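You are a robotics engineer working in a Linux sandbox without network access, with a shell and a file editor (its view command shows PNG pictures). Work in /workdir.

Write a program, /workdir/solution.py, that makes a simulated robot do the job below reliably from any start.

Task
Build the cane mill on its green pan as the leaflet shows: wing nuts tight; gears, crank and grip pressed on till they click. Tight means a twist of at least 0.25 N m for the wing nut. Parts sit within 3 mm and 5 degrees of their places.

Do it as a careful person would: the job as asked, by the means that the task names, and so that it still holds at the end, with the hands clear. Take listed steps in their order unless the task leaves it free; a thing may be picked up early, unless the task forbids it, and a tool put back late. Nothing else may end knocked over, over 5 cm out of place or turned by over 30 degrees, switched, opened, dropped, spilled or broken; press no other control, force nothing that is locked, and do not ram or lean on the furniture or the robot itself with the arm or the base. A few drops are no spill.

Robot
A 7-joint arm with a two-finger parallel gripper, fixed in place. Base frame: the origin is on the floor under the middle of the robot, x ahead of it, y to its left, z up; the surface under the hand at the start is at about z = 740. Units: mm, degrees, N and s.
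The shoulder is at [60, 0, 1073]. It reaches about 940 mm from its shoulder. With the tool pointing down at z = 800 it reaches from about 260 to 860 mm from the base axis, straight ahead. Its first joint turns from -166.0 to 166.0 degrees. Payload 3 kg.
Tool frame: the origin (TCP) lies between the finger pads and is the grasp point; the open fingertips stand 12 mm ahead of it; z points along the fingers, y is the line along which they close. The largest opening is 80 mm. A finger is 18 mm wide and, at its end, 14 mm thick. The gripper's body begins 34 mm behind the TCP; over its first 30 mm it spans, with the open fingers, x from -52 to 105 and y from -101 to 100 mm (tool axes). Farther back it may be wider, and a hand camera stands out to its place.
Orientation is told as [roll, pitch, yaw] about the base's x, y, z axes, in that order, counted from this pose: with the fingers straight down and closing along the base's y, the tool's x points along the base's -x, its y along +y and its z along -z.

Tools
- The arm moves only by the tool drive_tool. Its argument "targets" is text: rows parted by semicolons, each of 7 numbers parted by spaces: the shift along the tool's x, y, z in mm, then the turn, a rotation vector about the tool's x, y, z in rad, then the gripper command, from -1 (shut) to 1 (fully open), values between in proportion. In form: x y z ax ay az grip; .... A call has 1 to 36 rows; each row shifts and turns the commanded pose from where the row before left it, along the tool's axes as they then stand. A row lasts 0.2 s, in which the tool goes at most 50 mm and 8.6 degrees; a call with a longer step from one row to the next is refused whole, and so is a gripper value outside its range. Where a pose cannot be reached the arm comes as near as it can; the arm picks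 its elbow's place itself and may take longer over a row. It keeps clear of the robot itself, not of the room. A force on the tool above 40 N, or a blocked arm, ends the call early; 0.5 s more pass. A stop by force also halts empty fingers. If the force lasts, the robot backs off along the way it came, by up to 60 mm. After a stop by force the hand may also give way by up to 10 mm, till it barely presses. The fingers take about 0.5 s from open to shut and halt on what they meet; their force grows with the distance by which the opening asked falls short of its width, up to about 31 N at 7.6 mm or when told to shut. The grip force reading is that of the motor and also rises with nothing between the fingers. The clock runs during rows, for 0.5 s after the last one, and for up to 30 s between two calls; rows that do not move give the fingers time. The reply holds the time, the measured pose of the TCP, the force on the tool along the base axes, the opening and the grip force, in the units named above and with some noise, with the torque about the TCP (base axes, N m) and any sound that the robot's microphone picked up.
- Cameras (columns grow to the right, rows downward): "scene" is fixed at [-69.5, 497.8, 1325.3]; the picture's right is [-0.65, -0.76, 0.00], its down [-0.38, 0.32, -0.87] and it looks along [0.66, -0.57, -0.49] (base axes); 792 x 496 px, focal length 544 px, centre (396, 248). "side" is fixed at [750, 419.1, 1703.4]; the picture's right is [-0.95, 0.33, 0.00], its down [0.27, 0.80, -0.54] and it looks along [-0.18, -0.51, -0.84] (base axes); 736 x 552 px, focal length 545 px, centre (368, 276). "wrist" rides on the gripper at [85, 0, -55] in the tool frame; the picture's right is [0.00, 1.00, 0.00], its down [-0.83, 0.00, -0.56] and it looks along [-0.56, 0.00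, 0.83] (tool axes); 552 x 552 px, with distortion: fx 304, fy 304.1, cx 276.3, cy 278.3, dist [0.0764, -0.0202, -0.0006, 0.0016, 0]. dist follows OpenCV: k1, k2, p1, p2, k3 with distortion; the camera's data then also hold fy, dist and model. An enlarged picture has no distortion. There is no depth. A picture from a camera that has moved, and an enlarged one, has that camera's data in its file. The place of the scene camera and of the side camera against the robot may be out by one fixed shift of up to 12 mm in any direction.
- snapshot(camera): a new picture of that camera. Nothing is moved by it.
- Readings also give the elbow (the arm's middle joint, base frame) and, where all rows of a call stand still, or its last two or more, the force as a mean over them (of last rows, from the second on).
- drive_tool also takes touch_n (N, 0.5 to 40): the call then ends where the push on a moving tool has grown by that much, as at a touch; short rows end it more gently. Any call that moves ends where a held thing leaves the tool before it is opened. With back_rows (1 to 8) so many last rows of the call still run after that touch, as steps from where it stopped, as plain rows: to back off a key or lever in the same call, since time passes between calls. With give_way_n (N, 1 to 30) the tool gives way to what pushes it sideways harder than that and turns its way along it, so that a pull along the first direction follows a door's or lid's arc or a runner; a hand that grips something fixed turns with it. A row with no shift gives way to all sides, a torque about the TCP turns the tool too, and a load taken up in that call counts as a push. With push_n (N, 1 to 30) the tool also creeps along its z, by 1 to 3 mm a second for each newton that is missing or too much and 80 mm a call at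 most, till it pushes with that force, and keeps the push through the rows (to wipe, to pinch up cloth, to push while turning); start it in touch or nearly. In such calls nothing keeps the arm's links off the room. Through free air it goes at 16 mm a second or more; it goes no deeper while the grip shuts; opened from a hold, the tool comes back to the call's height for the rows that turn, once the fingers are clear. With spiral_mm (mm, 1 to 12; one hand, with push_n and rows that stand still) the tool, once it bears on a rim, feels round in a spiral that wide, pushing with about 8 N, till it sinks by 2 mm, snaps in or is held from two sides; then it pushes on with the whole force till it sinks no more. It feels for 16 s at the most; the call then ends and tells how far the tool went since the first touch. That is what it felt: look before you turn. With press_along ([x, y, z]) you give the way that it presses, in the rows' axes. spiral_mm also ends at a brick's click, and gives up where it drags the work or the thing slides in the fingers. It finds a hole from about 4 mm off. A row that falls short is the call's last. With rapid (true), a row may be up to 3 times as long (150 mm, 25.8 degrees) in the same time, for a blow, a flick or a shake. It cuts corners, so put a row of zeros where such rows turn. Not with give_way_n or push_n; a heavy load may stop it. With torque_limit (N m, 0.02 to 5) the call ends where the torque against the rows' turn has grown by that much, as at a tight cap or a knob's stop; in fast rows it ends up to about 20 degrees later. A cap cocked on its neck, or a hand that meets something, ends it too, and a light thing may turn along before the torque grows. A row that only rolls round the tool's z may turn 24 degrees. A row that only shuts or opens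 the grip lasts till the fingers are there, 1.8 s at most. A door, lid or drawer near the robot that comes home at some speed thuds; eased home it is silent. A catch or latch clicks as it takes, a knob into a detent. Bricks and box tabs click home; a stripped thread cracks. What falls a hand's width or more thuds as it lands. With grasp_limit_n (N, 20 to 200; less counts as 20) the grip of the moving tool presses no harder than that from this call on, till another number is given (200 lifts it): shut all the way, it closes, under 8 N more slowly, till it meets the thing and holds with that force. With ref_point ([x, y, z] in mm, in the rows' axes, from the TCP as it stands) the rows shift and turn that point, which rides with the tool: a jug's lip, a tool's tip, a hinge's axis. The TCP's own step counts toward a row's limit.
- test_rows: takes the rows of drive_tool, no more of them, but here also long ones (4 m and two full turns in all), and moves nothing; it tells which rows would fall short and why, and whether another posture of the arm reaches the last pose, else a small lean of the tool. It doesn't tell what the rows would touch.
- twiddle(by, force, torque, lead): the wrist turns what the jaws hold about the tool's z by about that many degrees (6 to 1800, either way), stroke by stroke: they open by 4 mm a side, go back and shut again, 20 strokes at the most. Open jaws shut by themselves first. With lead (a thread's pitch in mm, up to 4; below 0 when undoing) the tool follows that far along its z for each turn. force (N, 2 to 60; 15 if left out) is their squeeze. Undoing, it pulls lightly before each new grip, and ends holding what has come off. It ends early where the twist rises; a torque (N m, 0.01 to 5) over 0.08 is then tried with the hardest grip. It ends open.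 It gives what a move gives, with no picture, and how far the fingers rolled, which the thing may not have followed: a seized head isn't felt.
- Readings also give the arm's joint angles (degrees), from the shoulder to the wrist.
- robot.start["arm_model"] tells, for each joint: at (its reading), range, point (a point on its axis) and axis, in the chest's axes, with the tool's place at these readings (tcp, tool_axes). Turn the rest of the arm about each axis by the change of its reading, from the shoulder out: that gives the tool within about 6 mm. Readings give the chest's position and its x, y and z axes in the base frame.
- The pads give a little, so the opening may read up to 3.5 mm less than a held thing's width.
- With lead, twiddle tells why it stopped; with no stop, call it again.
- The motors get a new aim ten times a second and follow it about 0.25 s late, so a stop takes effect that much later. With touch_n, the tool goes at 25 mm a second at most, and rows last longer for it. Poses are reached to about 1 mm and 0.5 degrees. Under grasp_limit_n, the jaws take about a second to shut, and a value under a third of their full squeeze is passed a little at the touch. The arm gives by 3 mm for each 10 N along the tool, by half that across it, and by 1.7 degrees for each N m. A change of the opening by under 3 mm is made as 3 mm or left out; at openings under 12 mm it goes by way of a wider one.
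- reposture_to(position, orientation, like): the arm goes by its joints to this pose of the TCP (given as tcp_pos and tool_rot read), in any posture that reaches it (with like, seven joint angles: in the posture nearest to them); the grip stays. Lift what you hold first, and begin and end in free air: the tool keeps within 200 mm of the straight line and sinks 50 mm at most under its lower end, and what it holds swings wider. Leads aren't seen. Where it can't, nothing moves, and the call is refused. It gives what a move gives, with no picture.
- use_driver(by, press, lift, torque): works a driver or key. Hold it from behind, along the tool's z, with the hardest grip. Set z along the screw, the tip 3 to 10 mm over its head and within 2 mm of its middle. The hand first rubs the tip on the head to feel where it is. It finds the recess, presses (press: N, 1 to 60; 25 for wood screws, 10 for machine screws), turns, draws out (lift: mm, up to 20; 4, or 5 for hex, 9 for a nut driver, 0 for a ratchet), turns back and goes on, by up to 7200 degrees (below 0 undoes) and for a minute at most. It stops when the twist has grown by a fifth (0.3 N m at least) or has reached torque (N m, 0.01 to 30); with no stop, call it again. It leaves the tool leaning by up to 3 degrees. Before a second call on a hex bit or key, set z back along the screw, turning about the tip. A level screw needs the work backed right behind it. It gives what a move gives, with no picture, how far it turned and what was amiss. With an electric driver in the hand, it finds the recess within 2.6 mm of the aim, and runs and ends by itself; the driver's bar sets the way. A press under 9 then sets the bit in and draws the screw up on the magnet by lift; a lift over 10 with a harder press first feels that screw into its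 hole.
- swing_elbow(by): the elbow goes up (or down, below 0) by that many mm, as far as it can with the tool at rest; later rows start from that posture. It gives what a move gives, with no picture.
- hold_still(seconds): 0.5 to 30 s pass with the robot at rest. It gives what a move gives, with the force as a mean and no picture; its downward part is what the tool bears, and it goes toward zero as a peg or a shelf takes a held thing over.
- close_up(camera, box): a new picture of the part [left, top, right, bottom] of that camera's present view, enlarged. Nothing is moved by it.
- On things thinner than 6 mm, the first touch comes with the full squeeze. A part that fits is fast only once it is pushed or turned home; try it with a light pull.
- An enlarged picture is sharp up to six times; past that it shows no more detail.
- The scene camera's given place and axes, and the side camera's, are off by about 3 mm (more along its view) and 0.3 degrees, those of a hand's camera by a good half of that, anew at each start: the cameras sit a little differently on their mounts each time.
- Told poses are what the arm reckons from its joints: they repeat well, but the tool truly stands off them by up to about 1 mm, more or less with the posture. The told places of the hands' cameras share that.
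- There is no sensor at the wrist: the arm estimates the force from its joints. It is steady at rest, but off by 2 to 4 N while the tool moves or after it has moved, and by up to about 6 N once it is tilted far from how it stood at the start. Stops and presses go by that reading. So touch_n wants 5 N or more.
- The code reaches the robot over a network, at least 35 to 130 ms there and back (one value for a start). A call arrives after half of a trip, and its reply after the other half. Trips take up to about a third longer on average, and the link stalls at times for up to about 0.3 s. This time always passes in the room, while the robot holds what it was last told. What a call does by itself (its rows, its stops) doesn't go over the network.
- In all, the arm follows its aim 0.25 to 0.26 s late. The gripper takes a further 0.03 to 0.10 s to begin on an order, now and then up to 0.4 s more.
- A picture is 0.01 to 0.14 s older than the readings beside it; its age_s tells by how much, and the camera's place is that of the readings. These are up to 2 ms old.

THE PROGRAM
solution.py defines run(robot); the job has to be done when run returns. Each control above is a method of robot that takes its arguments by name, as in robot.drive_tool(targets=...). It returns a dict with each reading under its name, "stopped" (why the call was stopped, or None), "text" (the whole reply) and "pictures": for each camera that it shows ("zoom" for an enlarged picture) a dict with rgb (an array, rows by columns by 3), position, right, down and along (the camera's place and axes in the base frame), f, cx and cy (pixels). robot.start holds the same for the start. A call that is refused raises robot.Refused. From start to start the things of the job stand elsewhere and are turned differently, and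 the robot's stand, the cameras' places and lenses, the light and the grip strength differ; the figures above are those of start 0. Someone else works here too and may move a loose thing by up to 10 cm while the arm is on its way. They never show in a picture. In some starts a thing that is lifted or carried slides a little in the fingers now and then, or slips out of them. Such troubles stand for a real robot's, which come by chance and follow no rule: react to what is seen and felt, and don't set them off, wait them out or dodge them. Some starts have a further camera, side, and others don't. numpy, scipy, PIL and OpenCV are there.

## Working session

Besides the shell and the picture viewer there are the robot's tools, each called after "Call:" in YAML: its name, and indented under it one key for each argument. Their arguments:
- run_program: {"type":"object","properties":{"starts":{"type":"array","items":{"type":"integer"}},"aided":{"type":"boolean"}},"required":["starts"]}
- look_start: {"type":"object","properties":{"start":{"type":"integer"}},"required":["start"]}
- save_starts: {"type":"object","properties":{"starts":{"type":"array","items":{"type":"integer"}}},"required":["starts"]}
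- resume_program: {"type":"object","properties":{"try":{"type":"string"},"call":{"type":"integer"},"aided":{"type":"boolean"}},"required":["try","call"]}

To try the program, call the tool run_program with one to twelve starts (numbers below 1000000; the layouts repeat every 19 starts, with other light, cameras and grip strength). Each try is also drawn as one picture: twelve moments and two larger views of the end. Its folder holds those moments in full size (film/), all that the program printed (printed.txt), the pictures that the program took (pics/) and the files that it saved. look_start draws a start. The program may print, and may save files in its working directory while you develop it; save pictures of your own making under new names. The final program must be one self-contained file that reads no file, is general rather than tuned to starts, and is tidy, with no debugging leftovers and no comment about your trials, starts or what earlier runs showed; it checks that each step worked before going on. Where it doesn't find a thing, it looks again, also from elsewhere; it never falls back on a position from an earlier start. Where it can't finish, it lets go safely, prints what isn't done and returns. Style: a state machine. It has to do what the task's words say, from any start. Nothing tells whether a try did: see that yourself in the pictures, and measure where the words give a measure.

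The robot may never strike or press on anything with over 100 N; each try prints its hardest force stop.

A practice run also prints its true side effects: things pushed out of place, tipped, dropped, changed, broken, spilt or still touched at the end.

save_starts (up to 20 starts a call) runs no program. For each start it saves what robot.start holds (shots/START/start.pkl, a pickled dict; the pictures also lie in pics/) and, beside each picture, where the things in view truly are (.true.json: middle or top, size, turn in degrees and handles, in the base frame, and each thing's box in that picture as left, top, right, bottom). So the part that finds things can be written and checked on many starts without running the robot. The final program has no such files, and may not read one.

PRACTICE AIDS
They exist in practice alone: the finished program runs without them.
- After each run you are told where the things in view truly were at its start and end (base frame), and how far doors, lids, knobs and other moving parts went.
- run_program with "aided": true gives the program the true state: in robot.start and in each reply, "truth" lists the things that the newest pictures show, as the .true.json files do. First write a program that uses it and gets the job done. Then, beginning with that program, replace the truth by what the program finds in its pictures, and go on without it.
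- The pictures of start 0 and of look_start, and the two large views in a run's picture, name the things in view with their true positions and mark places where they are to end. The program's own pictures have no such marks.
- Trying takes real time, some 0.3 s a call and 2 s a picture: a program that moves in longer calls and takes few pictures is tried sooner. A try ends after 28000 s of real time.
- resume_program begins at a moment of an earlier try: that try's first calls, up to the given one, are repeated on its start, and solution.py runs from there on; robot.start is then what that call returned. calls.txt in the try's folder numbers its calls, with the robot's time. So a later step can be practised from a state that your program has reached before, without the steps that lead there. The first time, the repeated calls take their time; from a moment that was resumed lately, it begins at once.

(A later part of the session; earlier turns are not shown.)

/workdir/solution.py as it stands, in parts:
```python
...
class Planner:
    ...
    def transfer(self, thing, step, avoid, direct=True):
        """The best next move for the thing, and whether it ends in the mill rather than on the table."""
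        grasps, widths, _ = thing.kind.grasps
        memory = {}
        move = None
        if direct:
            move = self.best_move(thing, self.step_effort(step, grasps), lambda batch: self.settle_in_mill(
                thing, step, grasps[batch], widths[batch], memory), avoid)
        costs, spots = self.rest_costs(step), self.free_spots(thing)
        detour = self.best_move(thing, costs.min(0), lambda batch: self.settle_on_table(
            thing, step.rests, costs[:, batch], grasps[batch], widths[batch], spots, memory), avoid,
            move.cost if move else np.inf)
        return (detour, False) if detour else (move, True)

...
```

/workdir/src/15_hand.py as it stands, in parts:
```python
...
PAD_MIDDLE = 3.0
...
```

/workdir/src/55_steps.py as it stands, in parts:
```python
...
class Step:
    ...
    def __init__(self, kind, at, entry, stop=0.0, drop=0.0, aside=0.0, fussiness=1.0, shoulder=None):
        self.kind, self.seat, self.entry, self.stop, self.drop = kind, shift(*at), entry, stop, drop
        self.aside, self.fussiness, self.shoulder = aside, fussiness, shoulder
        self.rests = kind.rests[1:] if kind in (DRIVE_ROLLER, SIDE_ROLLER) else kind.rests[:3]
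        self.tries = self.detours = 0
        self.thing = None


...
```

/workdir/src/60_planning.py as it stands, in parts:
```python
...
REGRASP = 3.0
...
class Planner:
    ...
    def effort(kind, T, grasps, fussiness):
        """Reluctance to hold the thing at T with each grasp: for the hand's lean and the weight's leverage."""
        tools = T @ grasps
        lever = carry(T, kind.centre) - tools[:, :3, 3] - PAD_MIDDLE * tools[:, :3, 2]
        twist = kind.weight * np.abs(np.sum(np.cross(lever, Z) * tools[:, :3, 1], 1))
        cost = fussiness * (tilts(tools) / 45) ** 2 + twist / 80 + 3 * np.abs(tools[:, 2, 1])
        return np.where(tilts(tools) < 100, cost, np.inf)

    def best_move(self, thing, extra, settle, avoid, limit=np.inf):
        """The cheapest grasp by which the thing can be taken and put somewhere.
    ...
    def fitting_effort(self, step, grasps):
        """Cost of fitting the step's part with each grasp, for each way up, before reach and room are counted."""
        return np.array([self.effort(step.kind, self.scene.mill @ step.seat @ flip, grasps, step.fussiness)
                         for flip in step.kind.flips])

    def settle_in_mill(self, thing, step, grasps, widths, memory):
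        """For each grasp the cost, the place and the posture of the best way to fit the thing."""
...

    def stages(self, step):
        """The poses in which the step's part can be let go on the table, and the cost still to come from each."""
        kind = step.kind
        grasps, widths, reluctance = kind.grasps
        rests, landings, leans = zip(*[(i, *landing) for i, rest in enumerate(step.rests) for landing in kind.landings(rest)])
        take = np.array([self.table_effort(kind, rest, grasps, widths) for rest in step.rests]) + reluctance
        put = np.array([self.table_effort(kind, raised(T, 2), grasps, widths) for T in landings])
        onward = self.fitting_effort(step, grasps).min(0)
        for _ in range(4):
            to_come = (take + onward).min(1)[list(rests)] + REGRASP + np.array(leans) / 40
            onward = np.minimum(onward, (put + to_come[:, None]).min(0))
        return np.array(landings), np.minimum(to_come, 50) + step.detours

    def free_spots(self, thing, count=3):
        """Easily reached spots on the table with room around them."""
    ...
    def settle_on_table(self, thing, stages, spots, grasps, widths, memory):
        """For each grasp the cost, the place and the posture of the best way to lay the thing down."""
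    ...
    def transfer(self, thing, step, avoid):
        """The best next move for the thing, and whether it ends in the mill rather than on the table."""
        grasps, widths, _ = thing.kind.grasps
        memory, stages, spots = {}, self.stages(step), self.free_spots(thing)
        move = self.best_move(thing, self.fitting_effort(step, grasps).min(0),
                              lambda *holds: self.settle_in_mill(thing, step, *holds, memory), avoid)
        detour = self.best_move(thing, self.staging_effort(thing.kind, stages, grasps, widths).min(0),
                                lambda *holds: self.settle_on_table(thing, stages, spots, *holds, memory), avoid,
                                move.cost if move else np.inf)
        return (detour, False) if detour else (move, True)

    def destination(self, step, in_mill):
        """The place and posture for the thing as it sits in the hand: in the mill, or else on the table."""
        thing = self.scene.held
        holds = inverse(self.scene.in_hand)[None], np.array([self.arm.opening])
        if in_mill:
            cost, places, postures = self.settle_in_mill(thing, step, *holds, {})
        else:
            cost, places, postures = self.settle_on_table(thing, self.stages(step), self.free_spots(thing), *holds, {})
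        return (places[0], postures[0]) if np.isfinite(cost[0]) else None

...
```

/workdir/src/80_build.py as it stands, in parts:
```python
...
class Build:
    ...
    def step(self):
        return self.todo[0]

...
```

```bash
cd /workdir && cat exp/devlog.py exp/full.py /tmp/plan.py /tmp/mk.py dev.py /tmp/v.py; ls runs shots tmp
```

```text
import pickle as _pickle, time as _time
np.set_printoptions(precision=1, suppress=True, linewidth=200)
_DEV = {"calls": 0, "clock": 0.0, "truth": None}


def log(*args):
    with open("log.txt", "a") as f:
        print("[%d %.0fs]" % (_DEV["calls"], _DEV["clock"]), *[round(float(a), 2) if isinstance(a, (float, np.floating)) else a for a in args], file=f)


class Counted:
    def __init__(self, robot):
        self._robot, self.start, self.Refused = robot, robot.start, robot.Refused

    def __getattr__(self, name):
        def call(**kw):
            _DEV["calls"] += 1
            try:
                r = getattr(self._robot, name)(**kw)
            except self.Refused as e:
                log("REFUSED", name, str(e)[:200])
                raise
            _DEV["clock"] = r.get("clock", _DEV["clock"])
            _DEV["truth"] = r.get("truth", _DEV["truth"])
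            with open("replies.txt", "a") as f:
                print("==", _DEV["calls"], name, {k: v for k, v in kw.items() if k != "targets"}, len(kw.get("targets", "").split(";")), "\n", r["text"], file=f)
            return r
        return call


def checkpoint(b, state):
    import os
    os.makedirs("states", exist_ok=True)
    ix = {id(t): i for i, t in enumerate(b.scene.things)}
    skip = ("arm", "scene", "planner", "eyes", "todo", "thing", "move")
    d = dict(state=state.__name__, things=[(t.kind.name, {k: v for k, v in vars(t).items() if k not in ("kind", "shape")}) for t in b.scene.things],
             scene={k: v for k, v in vars(b.scene).items() if k not in ("things", "held")}, held=ix.get(id(b.scene.held)),
             thing=ix.get(id(b.thing)), todo=len(b.todo), tries=b.todo[0].tries if b.todo else 0, move=tuple(b.move) if b.move else None,
             build={k: v for k, v in vars(b).items() if k not in skip}, tint=b.eyes.tint, calls=_DEV["calls"],
             arm={k: v for k, v in vars(b.arm).items() if k not in ("robot", "kinematics", "lens", "reply")},
             reply={k: v for k, v in b.arm.reply.items() if k != "pictures"},
             lens={**b.arm.lens, "rgb": np.zeros((b.arm.lens["rgb"].shape[0], 1, 3), np.uint8)}, kin=vars(b.arm.kinematics))
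    _pickle.dump(d, open("states/%04d_%s.pkl" % (_DEV["calls"], state.__name__), "wb"))


def restore(robot, d):
    kinds = {k.name: k for k in KINDS + [LEAFLET]}
    arm = Arm.__new__(Arm); vars(arm).update(d["arm"]); arm.robot, arm.lens, arm.reply = robot, d["lens"], d["reply"]
    arm.kinematics = Kinematics.__new__(Kinematics); vars(arm.kinematics).update(d["kin"])
    real = globals()["Arm"]; globals()["Arm"] = lambda robot: arm
    b = Build(robot); globals()["Arm"] = real
    for name, v in d["things"]:
        t = Thing(kinds[name], v["pose"]); vars(t).update(v); b.scene.things.append(t)
    vars(b.scene).update(d["scene"]); vars(b).update(d["build"]); b.eyes.tint = d["tint"]
    b.scene.held = None if d["held"] is None else b.scene.things[d["held"]]
    b.thing = None if d["thing"] is None else b.scene.things[d["thing"]]
    b.todo = b.todo[len(b.todo) - d["todo"]:]; b.move = Move(*d["move"]) if d["move"] else None
    if b.todo: b.todo[0].tries = d["tries"]
    _DEV["calls"] = d["calls"]
    return b, getattr(b, d["state"])


def run(robot):
    Build(Counted(robot)).run()
import sys; sys.path.insert(0,'/tmp'); from c import *
class R: pass
S=pickle.load(open('/workdir/tmp/scenes.pkl','rb')); KIND['leaflet']=LEAFLET
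def world(n):
    robot=R(); robot.start=pickle.load(open(f'shots/{n}/start.pkl','rb'))
    arm=Arm(robot); sc=Scene(); sc.floor=740; pl=Planner(arm,sc)
    sc.table=carry(turn(Z,45 if n==16 else 0),[(220,-760,0),(1100,-760,0),(1100,760,0),(220,760,0)])[:,None,:2].astype(np.float32)
    sc.things=[Thing(KIND[k],T) for k,T in S[n]]
    return arm,sc,pl
def do(arm,sc,pl,step,routes=False):
    s=''
    for k in range(5):
        op=[(*pl.transfer(th,step,[]),th) for th in sc.loose(step.kind)]; op=[o for o in op if o[0]]
        if not op: return s+'NOMOVE%d'%len(sc.loose(step.kind))
        m,inm,th=min(op,key=lambda o:o[0].cost)
        sc.held,sc.in_hand,arm.opening=th,inverse(m.grasp),m.width
        d=pl.destination(step,inm)
        if d is None: sc.held=None; return s+'NODEST'
        place,q=d
        s+='%.1f(%d,%d,w%d)'%(m.cost,*tilts(np.array([th.pose,place])@m.grasp).round(),m.width)
        if routes:
            arm.tool=raised(th.pose@m.grasp,LIFT); arm.posture=arm.kinematics.follow(arm.tool,m.posture[None])[0][0]
            g=raised(place,(step.entry if inm else 0)+HOVER)@m.grasp
            r=pl.route(g,arm.kinematics.follow(g,q[None])[0][0]); s+=str([int(t[2,3]-arm.tool[2,3]) for t,_ in r])
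        sc.held=None
        if inm: th.pose=place; th.fitted=True; return s
        step.detours+=1
        rest=min(step.rests,key=lambda r:angle(r[2,:3],place[2,:3]) if any(angle(l[2,:3],place[2,:3])<1 for l,_ in step.kind.landings(r)) else 999)
        th.pose=pose(at=[*carry(place,th.shape.middle)[:2],740])@step.kind.laid(swing(place[:3,:3]@rest[2,:3],Z)@place); s+='>'
    return s+'LOOP'
if __name__=='__main__':
  for n in map(int,sys.argv[1:]):
    arm,sc,pl=world(n); t=time.time(); out=[]
    for step in leaflet_steps():
        r=do(arm,sc,pl,step,n==0)
        if n==0 or '>' in r or 'NO' in r or float(r.split('(')[0])>3.5: out.append(step.kind.name+' '+r)
    print(n,'; '.join(out),'%.0fs'%(time.time()-t),flush=True)
# scenes for offline planning: surveyed scene where there is one, parts replaced by truth fits
import sys; sys.path.insert(0,'/tmp'); from c import *
BASES={0:(632,-100),1:(582,50),2:(582,0),3:(632,100),4:(632,100),6:(632,50),7:(582,0),8:(582,0),9:(582,0),10:(682,0),11:(732,-50),12:(632,-50),13:(582,100),14:(632,-100),15:(582,-100),16:(482,482),17:(582,0),18:(582,-200)}
LEAF={0:(883,-43,-83),1:(828,-72,-79),2:(800,15,-90),3:(864,35,-92),4:(864,80,-90),6:(864,107,-103),7:(827,6,-91),8:(782,-47,-91),9:(836,26,-94),10:(909,-42,-83),11:(960,-40,-90),12:(857,20,-91),13:(817,67,-88),14:(864,-75,-96),15:(820,-100,-90),16:(640,640,-45),17:(815,-78,-80),18:(820,-200,-90)}
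out={}
for n in STARTS:
    truth,pics=data(n); things=[('base',shift(*BASES[n],740)@turn(Z,-45 if n==16 else -90)),('leaflet',shift(*LEAF[n][:2],740)@turn(Z,LEAF[n][2]))]
    for t in truth:
        if t['name'] not in NAMES: continue
        k=NAMES[t['name']]; c=t['centre']
        if t['tilt']<45: T=pose(at=c)@turn(Z,t['yaw'])@pose(at=-k.shape.middle)
        else:
            p=[Picture(z) for tag,z,tool,tt in pics if tag=='zoom' and tt['centre']==c]
            rests=k.rests[1:3] if k is CRANK else k.rests[1:2]
            T=max((fit(k.shape,shift(c[0],c[1],740)@turn(Z,t['yaw']+y)@R,p,ON_TABLE,(5,3)) for R in rests for y in (0,90,180,270)),key=lambda a:a[1])[0] if p else None
        if T is not None: things.append((k.name,T))
    out[n]=things
pickle.dump(out,open('/workdir/tmp/scenes.pkl','wb'))
"""dev helpers: load src modules into one namespace, draw overlays"""
import glob,json,pickle,sys,time
exec(compile(''.join(open(f).read() for f in sorted(glob.glob('/workdir/src/*.py'))+['/workdir/exp/devlog.py']),'solution_src','exec'))
from mont import mont
np.set_printoptions(precision=2,suppress=True,linewidth=180)
def load(f,corr=None):
    d=json.load(open(f[:-4]+'.json')); d['rgb']=cv2.imread(f)[:,:,::-1]
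    return Picture(d,correction=corr)
def overlay(p,items,hiders=(),im=None,s=1):
    if im is None: im=cv2.resize(p.rgb[:,:,::-1].copy(),None,fx=s,fy=s,interpolation=cv2.INTER_CUBIC)
    for shape,T in items:
        t=Trace(p,shape,T,1.5,hiders,most=2000)
        if not len(t.index): continue
        e,w=t.misfit(T,0.8)
        for q,ww in zip(t.pixels,w):
            q=(q+.5)*s-.5
            cv2.circle(im,(int(q[0]*8),int(q[1]*8)),8,(0,255,0) if ww>.4 else (255,0,255),-1,cv2.LINE_AA,3)
    return im
def paramfit(build,params,free,obs,iters=(3,2,1.5,1,1),fixcam=False,corr=np.eye(4),slack=None):
    """obs: list of [pictures, T]; fits shape params, poses and camera correction"""
    params=dict(params); obs=[list(o) for o in obs]; n=len(free); N=n+6+6*len(obs)
    T0=[o[1] for o in obs]
    for reach in iters:
        shape=build(**params); ds=[]
        for k in free:
            s2=build(**{**params,k:params[k]+1e-3})
            ds.append((s2.points-shape.points)/1e-3 if s2.points.shape==shape.points.shape else 0*shape.points)
            if s2.points.shape!=shape.points.shape: print('topology',k)
        H=np.eye(N)*1e-2; g=np.zeros(N)
        for i,(pics,T) in enumerate(obs):
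            o=n+6+6*i
            if slack is not None:
                w=1/(np.array(slack)*np.repeat([1,np.pi/180],3))**2; H[o:o+6,o:o+6]+=np.diag(w)
                g[o:o+6]+=w*np.r_[T[:3,3]-T0[i][:3,3],unscrew(T@inverse(T0[i]))[3:]]
            for p in pics:
                p.camera=p.told@corr
                t=Trace(p,shape,T,reach,most=1500)
                if not len(t.index): continue
                e,w=t.misfit(T,reach*.4); push=t.gradient(T); W=carry(T,t.points)
                J=np.zeros((len(e),N))
                for j,d in enumerate(ds): J[:,j]=np.sum(push*(d[t.index]@T[:3,:3].T),1)
                if not fixcam: J[:,n:n+3]=-push@p.camera[:3,:3]; J[:,n+3:n+6]=-np.cross(W-p.eye,push)@p.camera[:3,:3]
                J[:,o:o+3]=push; J[:,o+3:o+6]=np.cross(W-T[:3,3],push)
                H+=J.T@(J*w[:,None]); g+=J.T@(e*w)
        x=-np.linalg.solve(H,g)
        for j,k in enumerate(free): params[k]+=x[j]
        corr=corr@screw(x[n:n+6])
        for i,ob in enumerate(obs): ob[1]=about(ob[1][:3,3],screw(x[n+6+6*i:n+12+6*i]))@ob[1]
    for pics,T in obs:
        for p in pics: p.camera=p.told@corr
    return params,obs,corr
def log(*a): print(*[round(float(x),2) if isinstance(x,(float,np.floating)) else x for x in a])
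def rundir(n,s): return glob.glob(f'/workdir/runs/{n:03d}_*{s}')[0] if isinstance(s,str) else f'/workdir/runs/{n:03d}_start{s}'
def pic(run,call,corr=None):
    calls=[int(l.split()[0]) for l in open(run+'/calls.txt') if 'close_up' in l]
    files=sorted(glob.glob(run+'/pics/*_zoom.png'),key=lambda f:int(f.split('/')[-1].split('_')[0]))
    calls=calls[-len(files):]
    return load(files[calls.index(call)],corr)
KIND={k.name:k for k in KINDS}

class _R:
    start=None; Refused=Exception
def state(run,call=None,name=''):
    fs=sorted(glob.glob(run+'/states/%s*%s*.pkl'%('%04d'%call if call is not None else '',name)))
    return restore(_R(),pickle.load(open(fs[-1],'rb')))[0]
import sys; sys.path.insert(0,'/workdir')
from dev import *
run=glob.glob('runs/%03d_*%s'%(int(sys.argv[1].split(':')[0]),(sys.argv[1].split(':')+[''])[1]))[0]
size=int(sys.argv[2]); calls=[int(c) for c in sys.argv[3:]]
ims=[]
for c in calls:
    im=pic(run,c).rgb[:,:,::-1].copy(); cv2.putText(im,str(c),(5,30),0,1,(0,0,255),2); ims.append(im)
mont(ims,min(len(ims),1900//size),size)
runs:
002_start11
003_start11
004_start15
005_start0
006_start0
007_start9
008_start0
008_start1
008_start2
008_start3
008_start4
008_start6
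008_start7
008_start8
008_start9
009_start10
009_start11
009_start12
009_start13
009_start14
009_start15
009_start16
009_start17
009_start18
010_start0
011_start0
011_start10
011_start12
011_start14
011_start16
011_start2
011_start4
012_start0
013_start0
014_start0
015_start0
016_start0
017_start0
018_start0

shots:
0
1
10
11
12
13
14
15
16
17
18
2
3
4
6
7
8
9

tmp:
a.png
b.png
col.pkl
corr9.pkl
leaf.png
sc0.png
sc1.png
sc2.png
scenes.pkl
```

View /workdir/start0/pics/000_side.png

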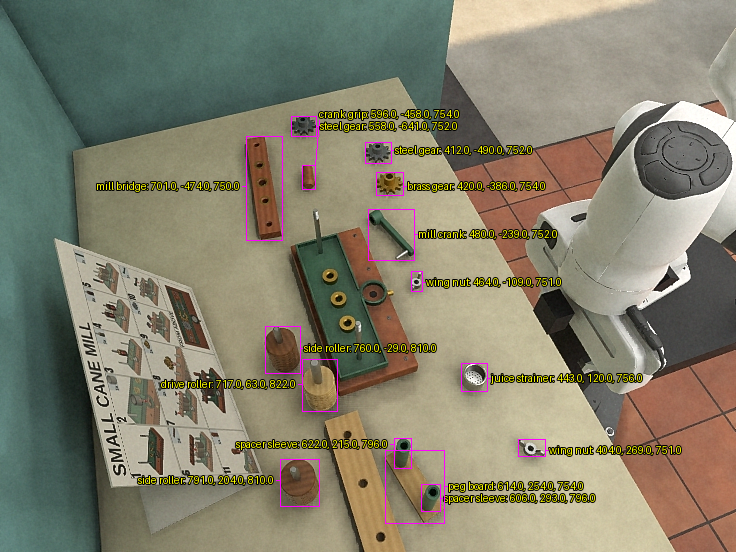

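```bash
cd /workdir && cp -r src /tmp/src_backup_a && python3 - <<'P'
import re
def sub(f,a,b):
    s=open(f).read(); assert s.count(a)==1,(f,a,s.count(a)); open(f,'w').write(s.replace(a,b))
f='src/60_planning.py'
sub(f,'''        return np.array([self.effort(step.kind, self.scene.mill @ step.seat @ flip, grasps, step.fussiness)
                         for flip in step.kind.flips])
''','''        off_axis = np.linalg.norm(carry_each(grasps, PAD_MIDDLE * Z)[:, :2], axis=1) / 25 if step.shoulder else 0
        return np.array([self.effort(step.kind, self.scene.mill @ step.seat @ flip, grasps, step.fussiness) + off_axis
                         for flip in step.kind.flips])
'''.replace("carry_each(grasps, PAD_MIDDLE * Z)[:, :2]","grasps[:, :2, 3] + PAD_MIDDLE * grasps[:, :2, 2]"))
sub(f,'''    def stages(self, step):
        """The poses in which the step's part can be let go on the table, and the cost still to come from each."""
        kind = step.kind
        grasps, widths, reluctance = kind.grasps
''','''    def stages(self, thing, step):
        """The poses in which the step's part can be let go on the table, and the cost still to come from each."""
        step.stages = step.stages or self.work_out_stages(thing, step)
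        return step.stages[0], step.stages[1] + step.detours

    def work_out_stages(self, thing, step):
        kind = step.kind
        grasps, widths, reluctance = kind.grasps
''')
sub(f,'''        onward = self.fitting_effort(step, grasps).min(0)
        for _ in range(4):
''','''        easy = self.fitting_effort(step, grasps).min(0) + reluctance < 8
        onward = np.full(len(grasps), np.inf)
        onward[easy] = self.settle_in_mill(thing, step, grasps[easy], widths[easy], {})[0]
        for _ in range(4):
''')
sub(f,"np.minimum(to_come, 50) + step.detours","np.minimum(to_come, 50)")
sub(f,'''        memory, stages, spots = {}, self.stages(step), self.free_spots(thing)
        move = self.best_move(thing, self.fitting_effort(step, grasps).min(0),
                              lambda *holds: self.settle_in_mill(thing, step, *holds, memory), avoid)
''','''        memory = {}
        move = self.best_move(thing, self.fitting_effort(step, grasps).min(0),
                              lambda *holds: self.settle_in_mill(thing, step, *holds, memory), avoid)
        if move and move.cost < REGRASP + 2:
            return move, True
        stages, spots = self.stages(thing, step), self.free_spots(thing)
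''')
sub(f,"self.settle_on_table(thing, self.stages(step), self.free_spots(thing), *holds, {})","self.settle_on_table(thing, self.stages(thing, step), self.free_spots(thing),\n                                                          *holds, {})")
f='src/55_steps.py'
sub(f,"        self.thing = None\n","        self.thing = self.stages = None\n")
P
(python3 /tmp/plan.py 0 1 4 9 10 > /tmp/p1.txt 2>&1 &) ; python3 /tmp/plan.py 11 12 14 15 16 17 2>&1 | cut -c1-600; sleep 5; cut -c1-900 /tmp/p1.txt
```

```text
11 bridge NOMOVE1; crank NOMOVE1; grip 5.9(35,53,w26) 16s
12 side roller NOMOVE1; bridge 5.2(30,30,w46); brass gear 3.6(30,30,w26); crank 7.8(15,30,w30)>1.0(0,0,w30); grip 9.3(10,9,w26)>6.9(35,53,w26) 13s
14 drive roller 4.5(45,45,w16); side roller 7.1(18,83,w12); bridge 4.4(15,15,w46); wing nut 5.5(30,30,w20); crank 8.1(3,45,w30)>1.1(8,8,w30); grip NOMOVE1 13s
15 bridge 7.0(0,0,w46); wing nut NOMOVE1; crank 8.3(30,30,w30)>1.0(0,0,w30); grip 6.5(35,53,w26) 7s
16 bridge 7.4(0,0,w46)>6.8(8,8,w46); crank NOMOVE1; grip 6.1(35,53,w26) 7s
17 side roller 7.0(22,75,w12); side roller NOMOVE1; bridge 5.4(30,30,w46); crank 7.8(15,30,w30)>1.0(0,0,w30); grip 9.6(17,17,w26)>7.1(35,53,w26) 15s
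  no clear route -2.53
0 strainer 0.3(8,8,w42)[187, 187, 21]; drive roller 0.0(0,0,w16)[83, 83, 33]; side roller 0.0(0,0,w12)[33]; side roller 0.1(8,8,w12)[226, 226, 33]; sleeve 1.3(0,0,w22)[0, 147, 147]; sleeve 1.3(0,0,w22)[197, 197, 147]; bridge 4.0(15,15,w46)[237, 237, 187]; wing nut 1.1(0,0,w20)[0, 154, 154]; wing nut 1.2(0,0,w20)[30, 30, 154, 154]; brass gear 1.0(0,0,w26)[30, 30, 186, 186]; steel gear 0.0(0,0,w26)[211, 211, 161]; steel gear 0.8(15,15,w26)[0, 161, 161]; crank 7.6(15,30,w30)[-8]>1.1(8,8,w30)[0, 186, 186]; grip 5.9(36,53,w26)[70, 70, 206, 206] 25s
1 bridge 6.7(8,8,w46); wing nut 6.1(38,38,w20); crank 6.5(45,45,w30); grip NOMOVE1 6s
4 bridge 6.7(8,8,w46); wing nut 6.3(15,15,w20)>1.1(8,8,w20); wing nut NOMOVE1; grip 5.9(36,53,w26) 8s
9 side roller 8.7(15,15,w54)>4.1(45,45,w12); bridge 6.7(8,8,w46); crank NOMOVE1; grip 9.0(2,2,w26)>7.0(35,53,w26) 14s
10 side roller NOMOVE1; bridge 6.4(8,8,w46)>4.2(23,23,w46); wing nut NOMOVE1; steel gear 6.0(45,45,w26); crank 7.9(30,30,w30)>1.1(7,8,w30); grip NOMOVE1 17s
```

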